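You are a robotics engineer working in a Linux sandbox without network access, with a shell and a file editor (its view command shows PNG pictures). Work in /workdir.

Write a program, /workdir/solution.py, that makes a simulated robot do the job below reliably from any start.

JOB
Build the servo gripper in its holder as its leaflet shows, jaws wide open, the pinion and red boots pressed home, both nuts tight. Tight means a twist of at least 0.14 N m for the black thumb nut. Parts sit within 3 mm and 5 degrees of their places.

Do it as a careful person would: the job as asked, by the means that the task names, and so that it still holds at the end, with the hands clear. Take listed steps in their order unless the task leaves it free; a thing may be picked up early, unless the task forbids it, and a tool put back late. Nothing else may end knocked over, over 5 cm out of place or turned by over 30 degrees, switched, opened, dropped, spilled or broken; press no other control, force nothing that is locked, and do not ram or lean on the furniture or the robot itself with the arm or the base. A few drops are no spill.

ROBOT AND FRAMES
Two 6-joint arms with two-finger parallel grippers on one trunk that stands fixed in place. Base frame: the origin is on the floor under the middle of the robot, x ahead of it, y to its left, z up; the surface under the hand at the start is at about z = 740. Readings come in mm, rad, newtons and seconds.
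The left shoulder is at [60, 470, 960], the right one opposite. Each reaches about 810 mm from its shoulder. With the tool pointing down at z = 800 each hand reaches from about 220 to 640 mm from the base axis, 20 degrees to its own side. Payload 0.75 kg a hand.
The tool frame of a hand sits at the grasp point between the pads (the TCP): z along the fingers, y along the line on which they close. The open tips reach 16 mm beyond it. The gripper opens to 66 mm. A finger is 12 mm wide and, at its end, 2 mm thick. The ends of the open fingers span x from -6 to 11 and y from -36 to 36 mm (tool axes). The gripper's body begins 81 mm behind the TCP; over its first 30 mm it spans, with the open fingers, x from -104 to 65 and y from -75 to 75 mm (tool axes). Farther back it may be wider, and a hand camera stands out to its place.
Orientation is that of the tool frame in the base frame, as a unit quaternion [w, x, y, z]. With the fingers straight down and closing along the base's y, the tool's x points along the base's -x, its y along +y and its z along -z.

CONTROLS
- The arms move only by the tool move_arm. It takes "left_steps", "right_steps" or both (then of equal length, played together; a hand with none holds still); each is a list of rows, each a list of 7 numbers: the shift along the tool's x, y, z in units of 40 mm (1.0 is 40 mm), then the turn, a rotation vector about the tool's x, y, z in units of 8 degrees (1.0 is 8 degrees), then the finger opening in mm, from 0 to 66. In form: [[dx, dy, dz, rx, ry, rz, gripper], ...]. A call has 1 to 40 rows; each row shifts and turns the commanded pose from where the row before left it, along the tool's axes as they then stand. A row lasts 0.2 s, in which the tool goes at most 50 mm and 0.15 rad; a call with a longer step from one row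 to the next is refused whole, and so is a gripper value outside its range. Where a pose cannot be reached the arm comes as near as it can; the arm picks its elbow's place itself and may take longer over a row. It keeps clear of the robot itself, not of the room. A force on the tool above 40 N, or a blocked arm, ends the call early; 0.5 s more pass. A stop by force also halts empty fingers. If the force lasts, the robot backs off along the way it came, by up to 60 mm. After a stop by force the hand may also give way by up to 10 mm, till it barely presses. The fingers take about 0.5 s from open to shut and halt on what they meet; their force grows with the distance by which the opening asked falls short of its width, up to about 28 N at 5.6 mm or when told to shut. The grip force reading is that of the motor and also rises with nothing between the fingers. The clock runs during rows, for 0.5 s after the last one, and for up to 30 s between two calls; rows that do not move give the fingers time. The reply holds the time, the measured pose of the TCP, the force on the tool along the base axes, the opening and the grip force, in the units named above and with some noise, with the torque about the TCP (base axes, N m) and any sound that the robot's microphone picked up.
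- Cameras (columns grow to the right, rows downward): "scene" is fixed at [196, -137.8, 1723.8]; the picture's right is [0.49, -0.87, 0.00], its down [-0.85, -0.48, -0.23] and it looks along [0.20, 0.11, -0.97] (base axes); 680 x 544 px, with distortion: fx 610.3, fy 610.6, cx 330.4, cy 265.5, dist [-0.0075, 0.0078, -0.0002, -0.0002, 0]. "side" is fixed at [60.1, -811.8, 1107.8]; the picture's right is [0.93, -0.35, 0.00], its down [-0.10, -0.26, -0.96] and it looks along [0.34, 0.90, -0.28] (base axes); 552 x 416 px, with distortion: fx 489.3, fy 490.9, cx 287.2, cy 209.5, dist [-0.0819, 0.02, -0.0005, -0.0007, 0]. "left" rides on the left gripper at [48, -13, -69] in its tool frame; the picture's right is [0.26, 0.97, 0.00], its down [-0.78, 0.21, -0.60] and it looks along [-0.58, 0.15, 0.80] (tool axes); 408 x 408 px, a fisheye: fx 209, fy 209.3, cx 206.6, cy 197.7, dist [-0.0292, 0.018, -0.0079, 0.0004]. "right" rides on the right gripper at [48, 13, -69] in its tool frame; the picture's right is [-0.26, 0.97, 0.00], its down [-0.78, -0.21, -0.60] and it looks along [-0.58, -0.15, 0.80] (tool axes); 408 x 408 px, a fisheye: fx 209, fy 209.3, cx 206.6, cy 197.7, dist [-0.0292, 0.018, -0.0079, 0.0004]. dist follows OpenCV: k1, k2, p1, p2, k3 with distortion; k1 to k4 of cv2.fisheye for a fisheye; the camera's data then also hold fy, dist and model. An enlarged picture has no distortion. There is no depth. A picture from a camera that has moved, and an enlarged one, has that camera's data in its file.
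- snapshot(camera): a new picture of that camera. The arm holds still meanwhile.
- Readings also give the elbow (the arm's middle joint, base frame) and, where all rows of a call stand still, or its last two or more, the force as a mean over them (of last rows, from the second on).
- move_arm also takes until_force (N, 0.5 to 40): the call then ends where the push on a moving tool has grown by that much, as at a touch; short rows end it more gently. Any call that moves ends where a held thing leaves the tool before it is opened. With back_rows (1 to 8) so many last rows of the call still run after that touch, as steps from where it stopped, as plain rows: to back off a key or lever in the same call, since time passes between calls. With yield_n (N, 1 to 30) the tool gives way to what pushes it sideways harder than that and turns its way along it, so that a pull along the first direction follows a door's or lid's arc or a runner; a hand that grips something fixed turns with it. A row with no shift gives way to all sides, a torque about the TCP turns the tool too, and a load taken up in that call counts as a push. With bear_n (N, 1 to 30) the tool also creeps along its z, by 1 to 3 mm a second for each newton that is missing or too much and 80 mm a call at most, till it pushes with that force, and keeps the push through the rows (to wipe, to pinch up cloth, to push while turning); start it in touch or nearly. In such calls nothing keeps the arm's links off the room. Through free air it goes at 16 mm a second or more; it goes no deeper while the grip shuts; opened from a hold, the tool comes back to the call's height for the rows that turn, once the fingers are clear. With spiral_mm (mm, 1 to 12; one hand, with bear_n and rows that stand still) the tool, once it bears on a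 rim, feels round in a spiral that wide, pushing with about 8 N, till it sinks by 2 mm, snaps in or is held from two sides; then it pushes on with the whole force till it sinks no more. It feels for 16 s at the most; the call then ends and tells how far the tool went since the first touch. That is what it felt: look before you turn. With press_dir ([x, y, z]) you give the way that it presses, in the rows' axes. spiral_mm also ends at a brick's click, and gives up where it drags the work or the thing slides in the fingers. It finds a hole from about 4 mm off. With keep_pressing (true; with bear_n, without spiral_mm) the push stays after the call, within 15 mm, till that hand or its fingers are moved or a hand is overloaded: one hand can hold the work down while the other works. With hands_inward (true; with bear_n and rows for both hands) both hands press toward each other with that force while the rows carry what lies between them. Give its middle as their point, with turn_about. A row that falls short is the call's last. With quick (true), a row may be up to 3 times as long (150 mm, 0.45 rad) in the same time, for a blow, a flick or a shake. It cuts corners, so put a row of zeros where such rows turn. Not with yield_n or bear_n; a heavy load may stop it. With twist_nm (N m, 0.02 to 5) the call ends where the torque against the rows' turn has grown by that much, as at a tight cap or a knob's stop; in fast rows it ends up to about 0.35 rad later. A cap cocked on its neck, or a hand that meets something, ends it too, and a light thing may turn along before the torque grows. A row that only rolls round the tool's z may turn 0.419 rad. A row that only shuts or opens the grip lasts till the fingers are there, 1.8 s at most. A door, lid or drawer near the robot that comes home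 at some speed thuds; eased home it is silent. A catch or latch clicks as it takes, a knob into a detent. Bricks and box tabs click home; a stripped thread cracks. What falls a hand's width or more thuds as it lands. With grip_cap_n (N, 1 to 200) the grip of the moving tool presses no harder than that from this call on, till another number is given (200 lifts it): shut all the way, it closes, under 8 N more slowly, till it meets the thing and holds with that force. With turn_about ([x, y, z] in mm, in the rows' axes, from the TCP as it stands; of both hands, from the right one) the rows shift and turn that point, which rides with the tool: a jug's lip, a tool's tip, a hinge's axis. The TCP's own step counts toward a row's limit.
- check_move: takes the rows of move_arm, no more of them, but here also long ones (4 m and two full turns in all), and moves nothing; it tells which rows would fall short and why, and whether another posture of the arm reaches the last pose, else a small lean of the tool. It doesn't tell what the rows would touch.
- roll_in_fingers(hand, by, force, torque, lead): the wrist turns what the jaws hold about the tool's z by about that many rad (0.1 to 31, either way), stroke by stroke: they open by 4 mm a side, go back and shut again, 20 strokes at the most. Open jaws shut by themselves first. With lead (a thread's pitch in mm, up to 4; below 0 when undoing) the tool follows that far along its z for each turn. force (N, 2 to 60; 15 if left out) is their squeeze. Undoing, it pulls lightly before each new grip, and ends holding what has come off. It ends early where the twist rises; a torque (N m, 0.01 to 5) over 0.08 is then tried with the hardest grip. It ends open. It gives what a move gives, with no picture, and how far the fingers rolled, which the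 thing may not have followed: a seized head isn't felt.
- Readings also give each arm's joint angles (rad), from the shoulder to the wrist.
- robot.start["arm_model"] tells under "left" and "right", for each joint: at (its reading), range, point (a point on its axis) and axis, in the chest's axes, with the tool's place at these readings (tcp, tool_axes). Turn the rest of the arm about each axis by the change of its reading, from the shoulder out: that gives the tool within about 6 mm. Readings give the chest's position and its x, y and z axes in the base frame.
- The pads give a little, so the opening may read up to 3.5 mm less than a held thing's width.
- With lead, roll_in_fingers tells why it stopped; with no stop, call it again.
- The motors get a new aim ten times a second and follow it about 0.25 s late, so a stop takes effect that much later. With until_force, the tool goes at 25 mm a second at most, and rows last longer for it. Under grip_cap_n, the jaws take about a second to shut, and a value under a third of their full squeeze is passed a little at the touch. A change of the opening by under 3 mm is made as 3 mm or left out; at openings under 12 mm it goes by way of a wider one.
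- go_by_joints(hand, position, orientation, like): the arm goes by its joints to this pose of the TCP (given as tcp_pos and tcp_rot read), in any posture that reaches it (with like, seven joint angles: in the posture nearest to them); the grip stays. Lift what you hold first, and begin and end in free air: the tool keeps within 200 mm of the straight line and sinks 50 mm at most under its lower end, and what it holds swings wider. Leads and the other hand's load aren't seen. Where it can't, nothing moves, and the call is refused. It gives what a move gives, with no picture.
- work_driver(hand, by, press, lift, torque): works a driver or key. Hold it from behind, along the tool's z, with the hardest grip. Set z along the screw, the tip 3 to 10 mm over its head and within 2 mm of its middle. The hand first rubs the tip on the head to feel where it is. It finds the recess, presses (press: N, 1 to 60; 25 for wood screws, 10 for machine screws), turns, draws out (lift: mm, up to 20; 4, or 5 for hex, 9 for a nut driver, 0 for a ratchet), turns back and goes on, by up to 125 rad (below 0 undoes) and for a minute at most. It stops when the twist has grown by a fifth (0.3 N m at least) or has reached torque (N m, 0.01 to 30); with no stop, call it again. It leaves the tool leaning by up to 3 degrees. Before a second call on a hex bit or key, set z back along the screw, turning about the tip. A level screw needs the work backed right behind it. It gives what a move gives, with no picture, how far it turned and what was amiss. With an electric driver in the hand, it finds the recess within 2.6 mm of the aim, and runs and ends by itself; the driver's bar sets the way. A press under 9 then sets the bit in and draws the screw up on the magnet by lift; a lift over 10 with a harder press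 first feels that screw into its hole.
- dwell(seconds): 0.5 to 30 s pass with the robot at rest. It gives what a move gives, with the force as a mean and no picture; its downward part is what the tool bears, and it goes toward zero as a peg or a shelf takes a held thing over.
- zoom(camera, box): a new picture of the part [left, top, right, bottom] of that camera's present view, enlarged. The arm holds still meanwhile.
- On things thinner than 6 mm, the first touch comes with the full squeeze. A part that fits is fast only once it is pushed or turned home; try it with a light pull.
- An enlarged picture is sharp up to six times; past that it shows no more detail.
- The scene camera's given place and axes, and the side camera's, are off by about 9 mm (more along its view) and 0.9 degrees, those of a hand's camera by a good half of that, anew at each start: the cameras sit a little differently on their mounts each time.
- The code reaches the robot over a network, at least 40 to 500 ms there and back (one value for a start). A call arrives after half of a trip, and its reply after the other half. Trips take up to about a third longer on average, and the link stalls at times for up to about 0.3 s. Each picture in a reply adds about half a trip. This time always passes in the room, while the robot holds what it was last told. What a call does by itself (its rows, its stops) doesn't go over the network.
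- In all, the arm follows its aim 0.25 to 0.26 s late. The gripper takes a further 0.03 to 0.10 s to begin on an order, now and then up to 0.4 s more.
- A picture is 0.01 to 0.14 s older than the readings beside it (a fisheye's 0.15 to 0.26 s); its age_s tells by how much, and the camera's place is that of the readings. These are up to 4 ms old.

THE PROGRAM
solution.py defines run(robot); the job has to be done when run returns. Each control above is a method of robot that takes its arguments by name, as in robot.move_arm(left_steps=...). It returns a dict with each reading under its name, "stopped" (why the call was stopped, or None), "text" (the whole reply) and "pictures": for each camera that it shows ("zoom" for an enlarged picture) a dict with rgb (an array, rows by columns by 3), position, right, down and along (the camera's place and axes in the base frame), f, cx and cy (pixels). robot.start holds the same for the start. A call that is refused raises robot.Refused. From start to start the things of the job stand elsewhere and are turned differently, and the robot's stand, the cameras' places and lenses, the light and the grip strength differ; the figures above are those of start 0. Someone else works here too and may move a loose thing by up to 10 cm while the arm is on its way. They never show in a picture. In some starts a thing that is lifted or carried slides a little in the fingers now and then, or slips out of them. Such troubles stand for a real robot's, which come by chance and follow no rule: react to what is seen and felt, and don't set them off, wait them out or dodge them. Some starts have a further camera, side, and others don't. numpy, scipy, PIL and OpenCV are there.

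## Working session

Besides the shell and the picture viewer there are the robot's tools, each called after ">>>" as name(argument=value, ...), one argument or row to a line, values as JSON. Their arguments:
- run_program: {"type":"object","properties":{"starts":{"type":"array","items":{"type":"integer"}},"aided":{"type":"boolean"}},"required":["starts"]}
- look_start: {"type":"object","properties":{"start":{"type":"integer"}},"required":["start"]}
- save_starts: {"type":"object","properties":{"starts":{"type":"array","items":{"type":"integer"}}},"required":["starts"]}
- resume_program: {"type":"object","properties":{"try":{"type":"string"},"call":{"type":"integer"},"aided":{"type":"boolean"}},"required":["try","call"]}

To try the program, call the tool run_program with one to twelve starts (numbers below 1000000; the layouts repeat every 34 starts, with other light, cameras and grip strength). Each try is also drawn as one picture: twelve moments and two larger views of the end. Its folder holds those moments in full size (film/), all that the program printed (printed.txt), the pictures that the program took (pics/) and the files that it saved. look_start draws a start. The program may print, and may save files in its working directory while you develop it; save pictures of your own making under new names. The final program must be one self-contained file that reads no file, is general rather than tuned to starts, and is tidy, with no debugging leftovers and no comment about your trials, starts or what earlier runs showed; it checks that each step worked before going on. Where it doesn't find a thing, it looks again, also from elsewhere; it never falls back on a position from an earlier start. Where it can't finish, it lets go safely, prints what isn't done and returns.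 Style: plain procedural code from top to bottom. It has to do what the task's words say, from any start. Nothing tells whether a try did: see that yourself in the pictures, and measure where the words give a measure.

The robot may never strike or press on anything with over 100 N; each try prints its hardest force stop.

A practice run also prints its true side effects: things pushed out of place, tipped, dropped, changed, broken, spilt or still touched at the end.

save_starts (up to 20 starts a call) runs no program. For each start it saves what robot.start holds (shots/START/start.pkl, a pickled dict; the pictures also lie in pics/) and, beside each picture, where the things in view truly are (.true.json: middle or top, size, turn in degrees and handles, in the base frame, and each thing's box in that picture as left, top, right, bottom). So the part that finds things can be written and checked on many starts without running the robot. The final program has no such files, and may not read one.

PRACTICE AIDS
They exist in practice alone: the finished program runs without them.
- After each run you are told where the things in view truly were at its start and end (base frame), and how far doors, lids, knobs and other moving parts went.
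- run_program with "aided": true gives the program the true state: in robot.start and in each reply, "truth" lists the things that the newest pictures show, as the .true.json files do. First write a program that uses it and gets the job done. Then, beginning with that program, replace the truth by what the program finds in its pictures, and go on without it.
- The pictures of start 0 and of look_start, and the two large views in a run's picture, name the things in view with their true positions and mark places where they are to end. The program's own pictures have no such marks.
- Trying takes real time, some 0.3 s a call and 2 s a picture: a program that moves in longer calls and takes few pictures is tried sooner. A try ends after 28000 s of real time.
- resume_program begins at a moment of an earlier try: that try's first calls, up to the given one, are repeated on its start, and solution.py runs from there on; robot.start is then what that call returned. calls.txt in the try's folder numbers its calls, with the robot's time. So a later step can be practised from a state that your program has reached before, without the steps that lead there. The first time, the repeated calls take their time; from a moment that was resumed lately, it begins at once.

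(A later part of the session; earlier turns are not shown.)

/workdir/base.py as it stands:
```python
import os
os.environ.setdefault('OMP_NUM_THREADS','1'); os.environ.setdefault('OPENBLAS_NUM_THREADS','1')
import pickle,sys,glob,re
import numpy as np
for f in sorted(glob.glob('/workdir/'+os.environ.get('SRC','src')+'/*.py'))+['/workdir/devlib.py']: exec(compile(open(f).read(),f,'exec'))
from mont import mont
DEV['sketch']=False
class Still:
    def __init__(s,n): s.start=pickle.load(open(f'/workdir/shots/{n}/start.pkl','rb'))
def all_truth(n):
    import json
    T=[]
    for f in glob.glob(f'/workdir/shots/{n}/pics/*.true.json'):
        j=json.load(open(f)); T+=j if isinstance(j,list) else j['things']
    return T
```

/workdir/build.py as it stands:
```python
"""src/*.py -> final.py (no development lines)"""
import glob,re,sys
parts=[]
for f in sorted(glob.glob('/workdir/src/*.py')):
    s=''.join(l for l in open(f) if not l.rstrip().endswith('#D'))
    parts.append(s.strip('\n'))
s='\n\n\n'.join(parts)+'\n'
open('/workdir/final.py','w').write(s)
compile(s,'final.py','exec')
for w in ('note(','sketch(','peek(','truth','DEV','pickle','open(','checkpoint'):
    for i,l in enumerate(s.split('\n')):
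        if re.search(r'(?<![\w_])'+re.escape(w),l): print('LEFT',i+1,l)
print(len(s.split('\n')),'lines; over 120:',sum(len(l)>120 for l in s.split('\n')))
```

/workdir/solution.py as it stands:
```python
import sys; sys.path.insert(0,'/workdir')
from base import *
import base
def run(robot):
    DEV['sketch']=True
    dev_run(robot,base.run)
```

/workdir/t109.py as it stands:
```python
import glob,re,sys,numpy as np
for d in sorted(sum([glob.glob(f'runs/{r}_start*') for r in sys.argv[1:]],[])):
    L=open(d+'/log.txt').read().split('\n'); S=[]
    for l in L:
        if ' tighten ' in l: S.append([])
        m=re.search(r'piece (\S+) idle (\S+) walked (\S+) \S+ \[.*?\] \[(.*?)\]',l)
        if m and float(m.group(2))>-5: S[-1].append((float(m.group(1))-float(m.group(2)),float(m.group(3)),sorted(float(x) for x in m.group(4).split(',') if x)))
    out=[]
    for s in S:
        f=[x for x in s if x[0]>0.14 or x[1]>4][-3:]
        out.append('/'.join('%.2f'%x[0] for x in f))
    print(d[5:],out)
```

```bash
cd /workdir; grep -E "STEP" runs/053_start461/log.txt | cut -c1-100; awk '{print $3}' runs/053_start461/log.txt | sort | uniq -c | sort -rn | head -12; cat src/l_nuts.py
```

```text
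143 242 STEP servo [([585.0, -15.0, 769.0], -89.0, 0, [748.0, 790.0])] [([585.0, -5.0, 778.0], -90.0
188 295 STEP plate [([585.0, -5.0, 792.0], -90.0, 0, [785.0, 798.0])] [([585.0, -5.0, 778.0], -89.0,
228 346 STEP pinion [([585.0, -4.0, 798.0], -120.0, 0, [785.0, 810.0])] [([585.0, -4.0, 778.0], -90.
274 410 STEP rack [([492.0, 122.0, 765.0], -114.0, 0, [740.0, 790.0]), ([590.0, -20.0, 814.0], -90.0
345 524 STEP rack [([578.0, 11.0, 814.0], 91.0, 0, [789.0, 839.0]), ([591.0, -19.0, 814.0], -89.0, 0
418 628 STEP cover [([586.0, -4.0, 802.0], 90.0, 0, [798.0, 806.0])] [([585.0, -4.0, 778.0], -90.0, 
1418 1944 STEP nut [([618.0, -5.0, 814.0], 121.0, 0, [806.0, 822.0]), ([378.0, 163.0, 748.0], 36.0, 
1691 2363 STEP nut [([618.0, -5.0, 814.0], 150.0, 0, [806.0, 822.0]), ([552.0, -4.0, 814.0], -11.0, 
1794 2511 STEP boot [([570.0, -104.0, 749.0], -153.0, 90, [740.0, 759.0]), ([585.0, -45.0, 833.0], -
1893 2657 STEP boot [([585.0, 35.0, 831.0], 91.0, 0, [819.0, 843.0]), ([585.0, -43.0, 833.0], -90.0,
    272 piece
    246 back
    134 refine
    122 settle
    103 sink
     74 aim
     54 in
     36 part
     30 opened
     30 built
     28 peck
     20 examine
# ---------------------------------------------------------------------------
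# Running a nut down. The studs lie too far off for a hand that points straight
# down, so the leaning hand swings about the stud's axis, stroke by stroke.
# ---------------------------------------------------------------------------

PITCH, STROKE_GAP, TIGHT_TWIST = 1.0, 4.5, 0.14
STROKE_ANGLES = -np.arange(144) * 2.5 * DEG

# With its elbow straighter than this, the arm's least miss in reach lifts the hand, and the work with it.
BENT_ELBOW = 0.68

POST_EDGES = block(-6, 6, -8, 8, 28, 49.5)["edges"][::2, :3]

# Grasps for the strokes. The high ones keep the fingers farther from the jaws' posts.
STROKE_GRASPS = (grasps_in(np.eye(4), [(0, 0, 8, 0, 21.4, 0)], np.arange(0, 56, 5))
                 + grasps_in(np.eye(4), [(2, 0, 10, 0, 21.4, 1.0)], np.arange(25, 51, 2.5)))


def post_room(work, tools, width):
    """For each pose of the tool, how far its fingers stay from the jaws' posts, shut and open."""
    posts = np.vstack([apply(holder_pose(work) @ part["seat"], POST_EDGES) for part in work["parts"]
                       if part["kind"] == "rack" and part["state"] == "built"])
    points = (posts - tools[:, None, :3, 3]) @ tools[:, :3, :3]
    points[..., 1] = np.abs(points[..., 1])
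    rooms = [depth_outside(FINGERS[1]["solids"], points.reshape(-1, 3) - [0, half, 0])
             for half in (width / 2 - 0.5, width / 2 + STROKE_GAP)]
    return np.minimum(*rooms).reshape(len(tools), -1).min(axis=1)


def stroke_runs(work, arm, pose, grasp, room, reach=np.inf):
    """Over two clockwise turns of a nut's pose, the unbroken runs of angles at which the grasp works."""
    nut = (SHAPES["nut"], pose)
    bodies = [body for body in obstacles(work) if body[0] is not nut[0] or np.linalg.norm((body[1] - pose)[:2, 3]) > 10]
    tools = np.array([pose @ turn_z(angle) @ grasp["pose"] for angle in STROKE_ANGLES])
    works = (posture_cost(arm, tools) < 6) & (post_room(work, tools, grasp["width"]) > room)
    works &= np.linalg.norm(wrist_of(arm, tools), axis=1) < reach
    for k in np.nonzero(works[::2])[0] * 2:
        works[k:k + 2] &= crowding_cost(work, bodies, nut, tools[k], grasp["width"] + 2 * STROKE_GAP) < 6
    joints, runs = joints_for(arm, tools), [[]]
    for turns, k in itertools.product((0, 1), range(len(tools))):
        if not works[k] or np.abs(joints[k] - joints[k - 1]).max() > 0.13:
            runs.append([])
        if works[k]:
            runs[-1].append(STROKE_ANGLES[k] - 2 * np.pi * turns)
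    return runs


def stroke_range(work, arm, pose, grasp, room, reach=np.inf):
    return np.array(max(stroke_runs(work, arm, pose, grasp, room, reach), key=len))


def in_rows(angles):
    """A run of angles, thinned out to one for each row."""
    return np.linspace(angles[0], angles[-1], (len(angles) + 1) // 3 + 1)


def best_stroke(work, pose):
    """The arm, the grasp and the angles for the widest strokes, up to half a turn; None if there is no room for any."""
    for room, reach, enough in ((3.5, 590, 12), (2.5, 592, 10), (1.2, 593, 7), (0.5, 595, 5), (0.5, np.inf, 3)):
        choices = [(arm, grasp, stroke_range(work, arm, pose, grasp, room, reach))
                   for arm in work["arms"].values() for grasp in STROKE_GRASPS]
        choices = [choice for choice in choices if len(choice[2]) > enough]
        note(room, sorted([(len(r) * 2.5 - 2.5, a["hand"][0], round(np.arccos(-g["pose"][2, 2]) / DEG, 1), round(apply(g["pose"], TIP)[0])) for a, g, r in choices])[::-1][:6])  #D
        if choices:
            merits = [np.log(min(len(angles), 85)) - 0.2 * grasp["cost"] for _, grasp, angles in choices]
            arm, grasp, angles = choices[np.argmax(merits)]
            return arm, grasp, in_rows(angles[max(len(angles) - 73, 0) // 2:][:73])
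    return None


def stroke_path(arm, pose, grasp, angles):
    """Joint angles for the hand to follow the nut through these turns, down its thread."""
    poses = [lifted(pose, (angle - angles[0]) * PITCH / (2 * np.pi)) @ turn_z(angle) for angle in angles]
    return np.array([reachable_joints(arm, turned @ grasp["pose"]) for turned in poses])


def start_thread(work, arm, seat):
    """Turn the nut that has just been set on its stud as far as the hand goes without stretching the arm."""
    pose = holder_pose(work) @ lifted(seat, seat_miss(work, arm, seat)[2] - 3)
    angles = in_rows(np.append(0.0, stroke_runs(work, arm, lifted(pose, 3), arm["grasp"], 2.0)[0][1:85]))
    path = stroke_path(arm, pose, {"pose": inverse(arm["in hand"])}, angles)
    elbow = path[:, 2] - joint_errors(work, arm)[2]
    rows = np.cumprod(elbow > min(elbow[0], BENT_ELBOW) - 0.01).sum()
    note("start thread", angles[[0, rows - 1]] / DEG, "of", angles[-1] / DEG, truth("nut"))  #D
    follow(work, arm, path[:rows])
    note("started", arm["force"].round(), arm["torque"], truth("nut"))  #D


def feel_stroke(work, arm, path, step, idle=None):
    """Follow a stroke so many rows at a time. Gives the twist after each piece, and whether the nut was firm.

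    It is firm when the twist exceeds that of the idle stroke, or when the fingers walk off it.
    """
    twists = []
    for first in range(1, len(path), step):
        piece = path[first:first + step]
        stopped = follow(work, arm, piece)
        twists.append(arm["torque"][2])
        walked = np.linalg.norm(miss(work, arm, tool_pose(arm, piece[-1]))[0][:2])
        note("  piece", "%.2f idle %.2f walked %.1f" % (twists[-1], -9 if idle is None else idle[len(twists) - 1], walked), arm["opening"], arm["force"].round(), [t[1] for t in truth("nut")], [t[3][0] for t in truth("nut")], [t[0][1] for t in truth("rack")])  #D
        if idle is not None and (stopped or walked > 4 or twists[-1] - idle[len(twists) - 1] > TIGHT_TWIST):
            return twists, True
    return twists, False


def tighten(work, part, firm_strokes):
    """Turn a nut down till so many strokes in a row have found it firm. Tells whether it is tight on its seat."""
    stroke = best_stroke(work, holder_pose(work) @ part["seat"])
    if stroke is None:
        return False
    arm, grasp, angles = stroke
    opening, drop = grasp["width"] + 2 * STROKE_GAP, (angles[0] - angles[-1]) * PITCH / (2 * np.pi)

    def nut_pose(height):
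        return holder_pose(work) @ lifted(part["seat"], height)

    def tool_at(height, angle):
        return nut_pose(height) @ turn_z(angle) @ grasp["pose"]

    make_room(work, arm)
    travel(work, arm, tool_at(34, angles[0]), opening)
    look_at_housing(work, arm["hand"])
    height = part["height"]
    note("tighten", arm["hand"], describe(grasp), angles[[0, -1]] / DEG, height)  #D
    sink(work, arm, tool_at(height, angles[0]), (12, 4, 0))
    idle, firm, turned = None, 0, 0.0
    while firm < firm_strokes and turned < part["height"] + 3.5:
        if not any(settle(work, arm, tool_at(height, angles[0]), ()) for _ in range(3)):
            break
        near_seat = height < 2.0
        if near_seat and idle is None:
            idle = feel_stroke(work, arm, stroke_path(arm, nut_pose(height), grasp, angles), 4)[0]
            reached = len(angles) - 1
        else:
            arm["bound"] = True
            if not -4.5 < grip(work, arm, "nut") - grasp["width"] < 1.5:
                break
            level = height - miss(work, arm, tool_at(height, angles[0]))[0][2] - 1.5
            path = stroke_path(arm, nut_pose(level), grasp, angles)
            twists, is_firm = feel_stroke(work, arm, path, 4 if near_seat else len(path), idle)
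            reached = min(4 * len(twists), len(angles) - 1) if near_seat else len(angles) - 1
            firm = firm + 1 if is_firm else 0
            turned += drop * max(reached / (len(angles) - 1), 0.3)
            height = max(height - drop * reached / (len(angles) - 1), 0)
            set_grip(work, arm, opening)
            arm["bound"] = False
        if firm < firm_strokes:
            if np.abs(miss(work, arm, tool_at(height, angles[reached]))[0][:2]).max() > 2.5:
                nudge(work, arm, tool_at(height, angles[reached]))
            follow(work, arm, stroke_path(arm, nut_pose(height), grasp, angles)[reached - 1::-1])
            note("back", miss(work, arm, tool_at(height, angles[0]))[0].round(1), arm["force"].round(), [t[1] for t in truth("nut")])  #D
    let_go(work, arm, grasp["width"] + 1)
    housing_touched(work)
    off = look_at_seated(work, arm["hand"], part)
    peek(work, "tightened")  #D
    part["height"] = height if off is None else max(off[2], 0)
    if not is_seated("nut", off) and firm < firm_strokes:
        lose(part)
    return firm >= firm_strokes and part["height"] < 2.5
```

```bash
cd /workdir; awk '$1>=418 && $1<=1420' runs/053_start461/log.txt | grep -vE " (piece|back|refine|settle|sink|aim|in|part|examine|candidates) " | cut -c1-220 | head -60;  awk '$1>=418 && $1<=1420' runs/053_start461/log.txt | grep -E " piece " | cut -c1-140 | awk 'NR%9==1' | head -30
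```

```text
418 628 STEP cover [([586.0, -4.0, 802.0], 90.0, 0, [798.0, 806.0])] [([585.0, -4.0, 778.0], -90.0, 0, [744.0, 813.0])]
418 628 CHECKPOINT done cover cpu 84
421 632 fixtures 728.0 [array([191., 5.])]
422 642 TRAVEL SHORT None (array([4.23, 3.93, 13.9 ]), array([0.02, -0.02, -0.01]))
429 650 gripped 20.3 21.4 [([389.0, 12.0, 748.0], -118.0, 1, [740.0, 757.0]), ([378.0, 163.0, 748.0], 36.0, 0, [740.0, 756.0])]
429 650 slip [0.3 -1.1 0.2 -0.7 -0. 0.6]
443 667 peck (0, 0) 3.5 [1. -0.4 -1.9 -0.8 0.2 0.9] [-17. -12. 5.]
444 668 peck (0, 0) 6.0 [0.8 -0.2 -2. -0.8 0.2 0.9] [-19. -13. 6.]
447 668 felt [0.2 0.1 -0.5] height 6.0
447 668 on the stud True [0.9 -0.4 6.2 0.1 0.4 1.3] [([619.0, -4.0, 820.0], -162.0, 0, [812.0, 828.0]), ([378.0, 163.0, 748.0], 36.0, 0, [740.0, 756.0])]
447 668 start thread [0. -22.5] of -22.5 [([619.0, -4.0, 820.0], -162.0, 0, [812.0, 828.0]), ([378.0, 163.0, 748.0], 36.0, 0, [740.0, 756.0])]
448 671 started [-18. -16. 4.] [0.31 -0.07 0.02] [([620.0, -4.0, 820.0], 174.0, 2, [812.0, 829.0]), ([378.0, 163.0, 748.0], 36.0, 0, [740.0, 756.0])]
450 674 opened [-0.4 -0.4 -0.8] [8. 8. -1.]
455 677 built nut right found 0.49 n 108 [-1.4 0.8 6.4 0.7 0.2 -0. ]
455 677 3.5 []
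455 677 2.5 []
455 677 1.2 [(20.0, 'r', np.float64(42.5), 2), (17.5, 'r', np.float64(45.0), 0), (17.5, 'l', np.float64(45.0), 0), (17.5, 'l', np.float64(42.5), 2)]
457 691 TRAVEL SHORT None (array([4.17, -0.34, 17.78]), array([-0.02, -0.02, 0.01]))
458 691 tighten left at [0. 0. 12.] z [0.71 0. -0.71] x [-0.71 0. -0.71] [-100. -117.5] 6.0
1336 1837 opened [-0.1 -0.1 -0.2] [4. -4. -2.]
1340 1840 built nut left found 0.43 n 96 [-0.5 1.4 -0. 0.7 -0.3 0. ]
1341 1840 3.5 []
1341 1840 2.5 []
1341 1840 1.2 [(22.5, 'r', np.float64(42.5), 2), (17.5, 'r', np.float64(45.0), 0), (17.5, 'l', np.float64(45.0), 0), (17.5, 'l', np.float64(42.5), 2)]
1344 1854 TRAVEL SHORT None (array([4.01, 2.53, 24.99]), array([0.03, -0.03, -0.01]))
1345 1854 tighten right at [2. 0. 14.] z [0.68 0. -0.74] x [-0.74 0. -0.68] [0. -22.5] 0
1367 1881 opened [0.1 -0.1 -0. ] [9. 6. -2.]
1371 1884 built nut right found 0.42 n 107 [-1.5 0.8 1. 0.7 0.5 -0. ]
1372 1884 3.5 []
1372 1884 2.5 []
1372 1884 1.2 [(22.5, 'r', np.float64(42.5), 2), (17.5, 'r', np.float64(45.0), 0), (17.5, 'l', np.float64(45.0), 0), (17.5, 'l', np.float64(42.5), 2)]
1374 1890 tighten right at [2. 0. 14.] z [0.68 0. -0.74] x [-0.74 0. -0.68] [0. -22.5] 0.9566807982870955
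1413 1941 opened [-0.1 -0.2 -0.3] [-12. -11. -0.]
1417 1944 built nut right found 0.39 n 105 [-1.9 1.8 1.3 1.4 0.8 0. ]
1418 1944 STEP nut [([618.0, -5.0, 814.0], 121.0, 0, [806.0, 822.0]), ([378.0, 163.0, 748.0], 36.0, 0, [740.0, 756.0])] [([585.0, -5.0, 778.0], -90.0, 0, [744.0, 813.0])]
1418 1944 CHECKPOINT done nut cpu 104
464 698  piece 0.11 idle -9.00 walked 1.9 20.3 [-16. 11. 3.] [156.0, 36.0] [812.0, 740.0] [10.0, -19.0]
509 755  piece 0.13 idle -9.00 walked 1.0 20.3 [-17. 11. 2.] [-6.0, 36.0] [812.0, 740.0] [11.0, -14.0]
547 806  piece 0.08 idle -9.00 walked 0.4 20.3 [-17. 11. 2.] [-163.0, 36.0] [811.0, 740.0] [11.0, -12.0]
594 866  piece 0.09 idle -9.00 walked 0.3 20.3 [-11. 7. 1.] [38.0, 36.0] [810.0, 740.0] [11.0, -9.0]
633 916  piece 0.11 idle -9.00 walked 1.1 20.3 [-16. 10. 3.] [-117.0, 36.0] [810.0, 740.0] [11.0, -8.0]
676 972  piece 0.08 idle -9.00 walked 0.5 20.3 [-17. 11. 2.] [85.0, 36.0] [809.0, 740.0] [10.0, -6.0]
713 1021  piece 0.14 idle -9.00 walked 0.8 20.3 [-16. 11. 3.] [-74.0, 36.0] [809.0, 740.0] [11.0, -3.0]
755 1075  piece 0.10 idle -9.00 walked 1.0 20.2 [-16. 11. 3.] [127.0, 36.0] [809.0, 740.0] [10.0, -4.0]
795 1127  piece 0.10 idle -9.00 walked 0.4 20.5 [-16. 10. 2.] [-31.0, 36.0] [808.0, 740.0] [11.0, -3.0]
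837 1182  piece 0.09 idle -9.00 walked 0.2 20.3 [-16. 11. 2.] [168.0, 36.0] [808.0, 740.0] [10.0, -3.0]
873 1230  piece 0.11 idle 0.12 walked 0.5 20.3 [-15. 10. 2.] [26.0, 36.0] [808.0, 740.0] [12.0, -2.0]
916 1285  piece 0.10 idle 0.12 walked 0.4 20.3 [-17. 11. 1.] [-132.0, 36.0] [807.0, 740.0] [10.0, -4.0]
956 1337  piece 0.08 idle 0.12 walked 0.2 20.3 [-17. 11. 2.] [70.0, 36.0] [806.0, 740.0] [11.0, -3.0]
993 1386  piece 0.10 idle 0.12 walked 0.2 20.3 [-17. 11. 2.] [-89.0, 36.0] [806.0, 740.0] [11.0, -3.0]
1029 1434  piece 0.10 idle 0.12 walked 1.2 20.3 [-18. 12. 3.] [145.0, 36.0] [806.0, 740.0] [11.0, -4.0]
1066 1484  piece 0.22 idle 0.12 walked 0.6 20.3 [-19. 13. 3.] [131.0, 36.0] [806.0, 740.0] [10.0, -4.0]
1105 1535  piece 0.21 idle 0.12 walked 1.1 20.2 [-18. 13. 3.] [124.0, 36.0] [806.0, 740.0] [10.0, -4.0]
1146 1589  piece 0.13 idle 0.12 walked 1.0 20.3 [-17. 11. 0.] [125.0, 36.0] [806.0, 740.0] [11.0, -4.0]
1184 1638  piece 0.17 idle 0.12 walked 1.1 20.3 [-16. 11. 2.] [121.0, 36.0] [806.0, 740.0] [11.0, -4.0]
1225 1692  piece 0.26 idle 0.12 walked 1.1 20.2 [-17. 11. 2.] [122.0, 36.0] [806.0, 740.0] [10.0, -4.0]
1267 1746  piece 0.16 idle 0.12 walked 1.1 20.3 [-18. 11. 2.] [121.0, 36.0] [806.0, 740.0] [11.0, -4.0]
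1303 1794  piece 0.11 idle 0.12 walked 1.5 20.3 [-17. 12. 2.] [121.0, 36.0] [806.0, 740.0] [10.0, -4.0]
1354 1867  piece 0.10 idle 0.01 walked 1.2 20.5 [-8. -7. 3.] [124.0, 36.0] [806.0, 740.0] [10.0, -7.0]
```

```bash
cd /workdir; awk '$1>=1040 && $1<=1075 || $1>=1320 && $1<=1700' runs/053_start461/log.txt | grep -E " (piece|tighten) " | cut -c1-110 | awk '$1<1420 || $1>1630 || /tighten/' | head -90; python3 t109.py 053
```

```text
1041 1451  piece 0.22 idle 0.12 walked 1.2 20.5 [-17. 11. 2.] [136.0, 36.0] [806.0, 740.0] [11.0, -4.0]
1046 1457  piece 0.22 idle 0.12 walked 1.1 20.5 [-18. 12. 3.] [134.0, 36.0] [806.0, 740.0] [10.0, -4.0]
1050 1462  piece 0.26 idle 0.12 walked 1.4 20.5 [-17. 10. 1.] [133.0, 36.0] [806.0, 740.0] [10.0, -4.0]
1054 1468  piece 0.13 idle 0.12 walked 0.8 20.5 [-20. 12. 3.] [133.0, 36.0] [806.0, 740.0] [10.0, -4.0]
1058 1473  piece 0.26 idle 0.12 walked 1.1 20.5 [-15. 10. 2.] [133.0, 36.0] [806.0, 740.0] [10.0, -4.0]
1062 1479  piece 0.22 idle 0.12 walked 0.8 20.5 [-17. 11. 2.] [132.0, 36.0] [806.0, 740.0] [11.0, -4.0]
1066 1484  piece 0.22 idle 0.12 walked 0.6 20.3 [-19. 13. 3.] [131.0, 36.0] [806.0, 740.0] [10.0, -4.0]
1070 1490  piece 0.13 idle 0.12 walked 0.8 20.3 [-18. 12. 2.] [130.0, 36.0] [806.0, 740.0] [10.0, -4.0]
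1074 1495  piece 0.17 idle 0.12 walked 0.9 20.5 [-18. 10. 1.] [127.0, 36.0] [806.0, 740.0] [11.0, -4.0]
1324 1822  piece 0.03 idle 0.12 walked 0.9 20.3 [-17. 11. 3.] [123.0, 36.0] [806.0, 740.0] [11.0, -4.0]
1328 1827  piece 0.15 idle 0.12 walked 1.1 20.2 [-17. 12. 2.] [120.0, 36.0] [806.0, 740.0] [11.0, -4.0]
1332 1832  piece 0.13 idle 0.12 walked 1.0 20.2 [-17. 10. 3.] [122.0, 36.0] [806.0, 740.0] [11.0, -4.0]
1345 1854 tighten right at [2. 0. 14.] z [0.68 0. -0.74] x [-0.74 0. -0.68] [0. -22.5] 0
1349 1860  piece 0.01 idle -9.00 walked 1.5 30.1 [-16. -13. 2.] [126.0, 36.0] [806.0, 740.0] [11.0, -5.0]
1354 1867  piece 0.10 idle 0.01 walked 1.2 20.5 [-8. -7. 3.] [124.0, 36.0] [806.0, 740.0] [10.0, -7.0]
1374 1890 tighten right at [2. 0. 14.] z [0.68 0. -0.74] x [-0.74 0. -0.68] [0. -22.5] 0.9566807982870955
1379 1897  piece -0.01 idle -9.00 walked 4.8 30.4 [-16. -14. 1.] [126.0, 36.0] [806.0, 740.0] [10.0, -8.0]
1384 1903  piece 0.15 idle -0.01 walked 0.3 20.5 [-7. -7. 2.] [124.0, 36.0] [806.0, 740.0] [10.0, -8.0]
1388 1908  piece 0.10 idle -0.01 walked 0.4 20.3 [-16. -14. 4.] [123.0, 36.0] [806.0, 740.0] [11.0, -7.0]
1394 1916  piece 0.13 idle -0.01 walked 1.4 20.2 [1. -1. 2.] [120.0, 36.0] [806.0, 740.0] [10.0, -7.0]
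1398 1921  piece 0.13 idle -0.01 walked 1.1 20.2 [-5. -5. 2.] [117.0, 36.0] [806.0, 740.0] [10.0, -8.0]
1402 1926  piece 0.14 idle -0.01 walked 0.4 20.5 [-17. -14. 3.] [115.0, 36.0] [806.0, 740.0] [10.0, -7.0]
1406 1932  piece 0.19 idle -0.01 walked 0.7 20.3 [-11. -11. 4.] [113.0, 36.0] [806.0, 740.0] [11.0, -7.0]
1410 1937  piece 0.15 idle -0.01 walked 1.1 20.3 [-15. -13. 4.] [112.0, 36.0] [806.0, 740.0] [11.0, -6.0]
1488 2034 tighten right at [0. 0. 12.] z [0.64 0. -0.77] x [-0.77 0. -0.64] [-277.5 -340. ] 6.0
1633 2283  piece 0.02 idle 0.08 walked 1.4 20.5 [-8. -8. 6.] [142.0, 10.0] [806.0, 807.0] [11.0, -4.0]
1634 2284  piece 0.15 idle 0.09 walked 1.7 20.5 [-10. -15. 3.] [142.0, -17.0] [806.0, 807.0] [11.0, -4.0]
1635 2285  piece 0.16 idle 0.09 walked 1.8 20.5 [-15. -18. 5.] [142.0, -24.0] [806.0, 807.0] [11.0, -4.0]
1640 2293  piece 0.11 idle 0.08 walked 1.7 20.3 [-11. -12. 1.] [142.0, -52.0] [806.0, 807.0] [10.0, -4.0]
1641 2295  piece 0.11 idle 0.09 walked 2.0 20.3 [-12. -15. 2.] [142.0, -80.0] [806.0, 807.0] [10.0, -4.0]
1642 2296  piece 0.11 idle 0.09 walked 2.0 20.3 [-12. -17. 1.] [142.0, -87.0] [806.0, 807.0] [10.0, -5.0]
1646 2303  piece 0.08 idle 0.08 walked 1.6 20.3 [-14. -14. 5.] [143.0, -115.0] [806.0, 806.0] [11.0, -4.0]
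1647 2304  piece 0.10 idle 0.09 walked 1.8 20.3 [-12. -15. 4.] [143.0, -142.0] [806.0, 806.0] [11.0, -4.0]
1648 2305  piece 0.13 idle 0.09 walked 1.8 20.3 [-12. -16. 2.] [143.0, -149.0] [806.0, 806.0] [11.0, -4.0]
1652 2312  piece 0.10 idle 0.08 walked 1.2 20.5 [-7. -8. 1.] [144.0, -177.0] [806.0, 806.0] [10.0, -5.0]
1653 2314  piece 0.12 idle 0.09 walked 1.1 20.5 [-10. -14. 2.] [144.0, 155.0] [806.0, 806.0] [10.0, -5.0]
1654 2314  piece 0.09 idle 0.09 walked 0.5 20.5 [-13. -17. 2.] [144.0, 148.0] [806.0, 806.0] [10.0, -5.0]
1661 2324  piece -0.01 idle 0.08 walked 1.9 20.5 [-7. -9. 3.] [147.0, 119.0] [806.0, 806.0] [11.0, -4.0]
1662 2326  piece 0.14 idle 0.09 walked 2.0 20.3 [-10. -15. 1.] [147.0, 92.0] [806.0, 806.0] [10.0, -4.0]
1663 2327  piece 0.13 idle 0.09 walked 2.7 20.3 [-10. -14. 2.] [148.0, 85.0] [806.0, 806.0] [11.0, -4.0]
1670 2337  piece 0.09 idle 0.08 walked 1.5 20.5 [-10. -12. 3.] [151.0, 57.0] [806.0, 806.0] [10.0, -5.0]
1671 2338  piece 0.17 idle 0.09 walked 1.3 20.5 [-10. -14. 1.] [150.0, 30.0] [806.0, 806.0] [10.0, -5.0]
1672 2340  piece 0.26 idle 0.09 walked 1.7 20.5 [-14. -18. 2.] [150.0, 23.0] [806.0, 806.0] [10.0, -5.0]
1676 2346  piece 0.18 idle 0.08 walked 1.6 20.5 [-11. -10. 2.] [150.0, 1.0] [806.0, 806.0] [10.0, -5.0]
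1677 2348  piece 0.24 idle 0.09 walked 2.5 20.5 [-15. -18. 4.] [150.0, -6.0] [806.0, 806.0] [10.0, -5.0]
1681 2354  piece 0.16 idle 0.08 walked 1.5 20.5 [-11. -12. 4.] [150.0, -8.0] [806.0, 806.0] [10.0, -5.0]
1682 2356  piece 0.20 idle 0.09 walked 1.5 20.5 [-11. -15. 2.] [150.0, -11.0] [806.0, 806.0] [10.0, -5.0]
1683 2357  piece 0.31 idle 0.09 walked 1.5 20.5 [-11. -17. 2.] [150.0, -11.0] [806.0, 806.0] [10.0, -5.0]
1693 2371 tighten right at [2. 0. 14.] z [0.68 0. -0.74] x [-0.74 0. -0.68] [0. -22.5] 1.254187672244555
1698 2378  piece -0.03 idle -9.00 walked 3.7 30.4 [2. 2. -0.] [150.0, -11.0] [806.0, 806.0] [10.0, -6.0]
053_start442 ['0.15/0.25/0.16', '0.16/0.37/0.40', '0.30/0.27']
053_start460 ['0.16/0.20/0.21', '0.18/0.17/0.15', '0.34/0.25']
053_start461 ['', '', '0.15/0.20/0.16', '0.17/0.15/0.22', '0.19/0.15/0.20']
053_start462 ['0.22/0.16/0.20', '0.22/0.31/0.29', '0.24/0.20']
053_start464 ['0.20/0.15/0.15', '0.20/0.32/0.22', '0.17/0.18']
053_start466 ['0.16/0.18/0.21', '0.15/0.25/0.21', '0.26/0.23']
053_start468 ['0.17/0.21/0.18', '0.20/0.21/0.20', '0.32/0.29']
053_start469 ['0.15/0.19/0.18', '0.16/0.20/0.17', '0.23/0.18']
053_start470 ['0.19/0.22/0.22', '0.34/0.34/0.35', '0.37/0.42']
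053_start471 ['0.15/0.15/0.15', '0.20/0.24/0.19', '0.19/0.21']
053_start472 ['0.21/0.15/0.20', '0.21/0.23/0.24', '0.26/0.27']
053_start473 []
```

```bash
cd /workdir; awk '$1>=1690 && $1<=1760' runs/053_start461/log.txt | grep -E " (piece|tighten|built) " | cut -c1-110; tail -3 runs/053_start461/log.txt | cut -c1-900; grep -n "TIGHT_TWIST" src/*.py; grep -n "def grip" -A22 src/*.py | head -60
```

```text
1690 2363 built nut right found 0.44 n 99 [-1.6 -0. 0.4 0. 1. 0. ]
1693 2371 tighten right at [2. 0. 14.] z [0.68 0. -0.74] x [-0.74 0. -0.68] [0. -22.5] 1.254187672244555
1698 2378  piece -0.03 idle -9.00 walked 3.7 30.4 [2. 2. -0.] [150.0, -11.0] [806.0, 806.0] [10.0, -6.0]
1704 2385  piece 0.16 idle -0.03 walked 1.0 20.2 [-13. -13. 3.] [150.0, -11.0] [806.0, 806.0] [10.0, -6.0]
1709 2392  piece 0.08 idle -0.03 walked 2.8 20.2 [7. 6. 5.] [150.0, -11.0] [806.0, 806.0] [10.0, -6.0]
1713 2397  piece 0.07 idle -0.03 walked 3.0 20.3 [13. 10. 3.] [150.0, -11.0] [806.0, 806.0] [10.0, -6.0]
1717 2402  piece 0.12 idle -0.03 walked 2.1 20.3 [-5. -5. 1.] [150.0, -11.0] [806.0, 806.0] [9.0, -6.0]
1721 2408  piece 0.17 idle -0.03 walked 1.9 20.3 [-15. -14. 1.] [150.0, -11.0] [807.0, 806.0] [9.0, -6.0]
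1728 2415 built nut right found 0.46 n 105 [-0.9 0.7 1. 0.5 -0.1 -0. ]
1734 2421 built rack scene found 0.75 n 166 [-14.5 -0.6 0.6 -0. 0. 0.4]
1750 2452 built rack right found 0.72 n 63 [0.5 -0.3 0.4 -0.1 0.3 0.3]
1917 2692 built boot scene found 0.67 n 157 [-0.2 0.4 0.2 -0.2 -0.2 0.4]
1917 2692 jaw 39.669061360024536 [([579.0, 10.0, 814.0], 90.0, 0, [789.0, 839.0]), ([591.0, -20.0, 814.0], -90.0, 0, [789.0, 839.0])] []
1917 2692 END cpu 144
src/l_nuts.py:6:PITCH, STROKE_GAP, TIGHT_TWIST = 1.0, 4.5, 0.14
src/l_nuts.py:101:        if idle is not None and (stopped or walked > 4 or twists[-1] - idle[len(twists) - 1] > TIGHT_TWIST):
src/j_handling.py:63:def grip(work, arm, kind):
src/j_handling.py-64-    """Shut the fingers on a part. Gives their opening."""
src/j_handling.py-65-    set_grip(work, arm, 0, 2, grip_cap_n=SQUEEZE[kind])
src/j_handling.py-66-    for _ in range(3 if SQUEEZE[kind] < 28 else 0):
src/j_handling.py-67-        before = arm["opening"]
src/j_handling.py-68-        if before - set_grip(work, arm, 0, 2) < 0.6:
src/j_handling.py-69-            break
src/j_handling.py-70-    return arm["opening"]
src/j_handling.py-71-
src/j_handling.py-72-
src/j_handling.py-73-def hover_over(work, arm, part, grasp):
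src/j_handling.py-74-    """Bring the hand over a loose part and look where it lies now. Gives the grasp's pose and opening, or None."""
src/j_handling.py-75-    approach = grasp_pose(work, arm, part, grasp)
src/j_handling.py-76-    for _ in range(3):
src/j_handling.py-77-        if approach is None:
src/j_handling.py-78-            break
src/j_handling.py-79-        travel(work, arm, lifted(approach[0], LOOK_HEIGHT), WIDE_OPEN)
src/j_handling.py-80-        off = look_at_part(work, arm["hand"], part, 5, 8)
src/j_handling.py-81-        if off is not None and off > 2:
src/j_handling.py-82-            off = look_at_part(work, arm["hand"], part, 1.5, 3)
src/j_handling.py-83-        if off is None:
src/j_handling.py-84-            lose(part)
src/j_handling.py-85-            break
```

```bash
cd /workdir; python3 build.py && python3 lint.py; cp -r src src_054; cp final.py final_054.py; cp final.py solution.py; wc -l solution.py; grep -nE "#D|note\(|truth|DEV|pickle|open\(" solution.py | head; python3 -c "import ast;ast.parse(open('solution.py').read())"; head -40 solution.py
```

```text
2885 lines; over 120: 0
unused top []
2884 solution.py
2492:def wide_open(seat):
2509:        seat = wide_open(seat)
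2577:        push_outward(work, arm, holder_pose(work) @ wide_open(part["seat"]) @ in_seat, part["seat"])
2582:def keep_open(work, part):
2829:    return part["kind"] not in ("rack", "boot") or keep_open(work, part)
import itertools

import cv2
import numpy as np
from scipy.spatial import ConvexHull

# ---------------------------------------------------------------------------
# Poses: 4 x 4 matrices, millimetres and radians
# ---------------------------------------------------------------------------

DEG = np.pi / 180
UP = np.array([0.0, 0.0, 1.0])


def unit(v):
    return np.asarray(v, float) / (np.linalg.norm(v, axis=-1, keepdims=True) + 1e-12)


def shift(x, y=None, z=None):
    pose = np.eye(4)
    pose[:3, 3] = x if y is None else (x, y, z)
    return pose


def turn(vector):
    pose = np.eye(4)
    pose[:3, :3] = cv2.Rodrigues(np.asarray(vector, float))[0]
    return pose


def turn_x(angle):
    return turn([angle, 0, 0])


def turn_y(angle):
    return turn([0, angle, 0])


def turn_z(angle):
    return turn([0, 0, angle])
```

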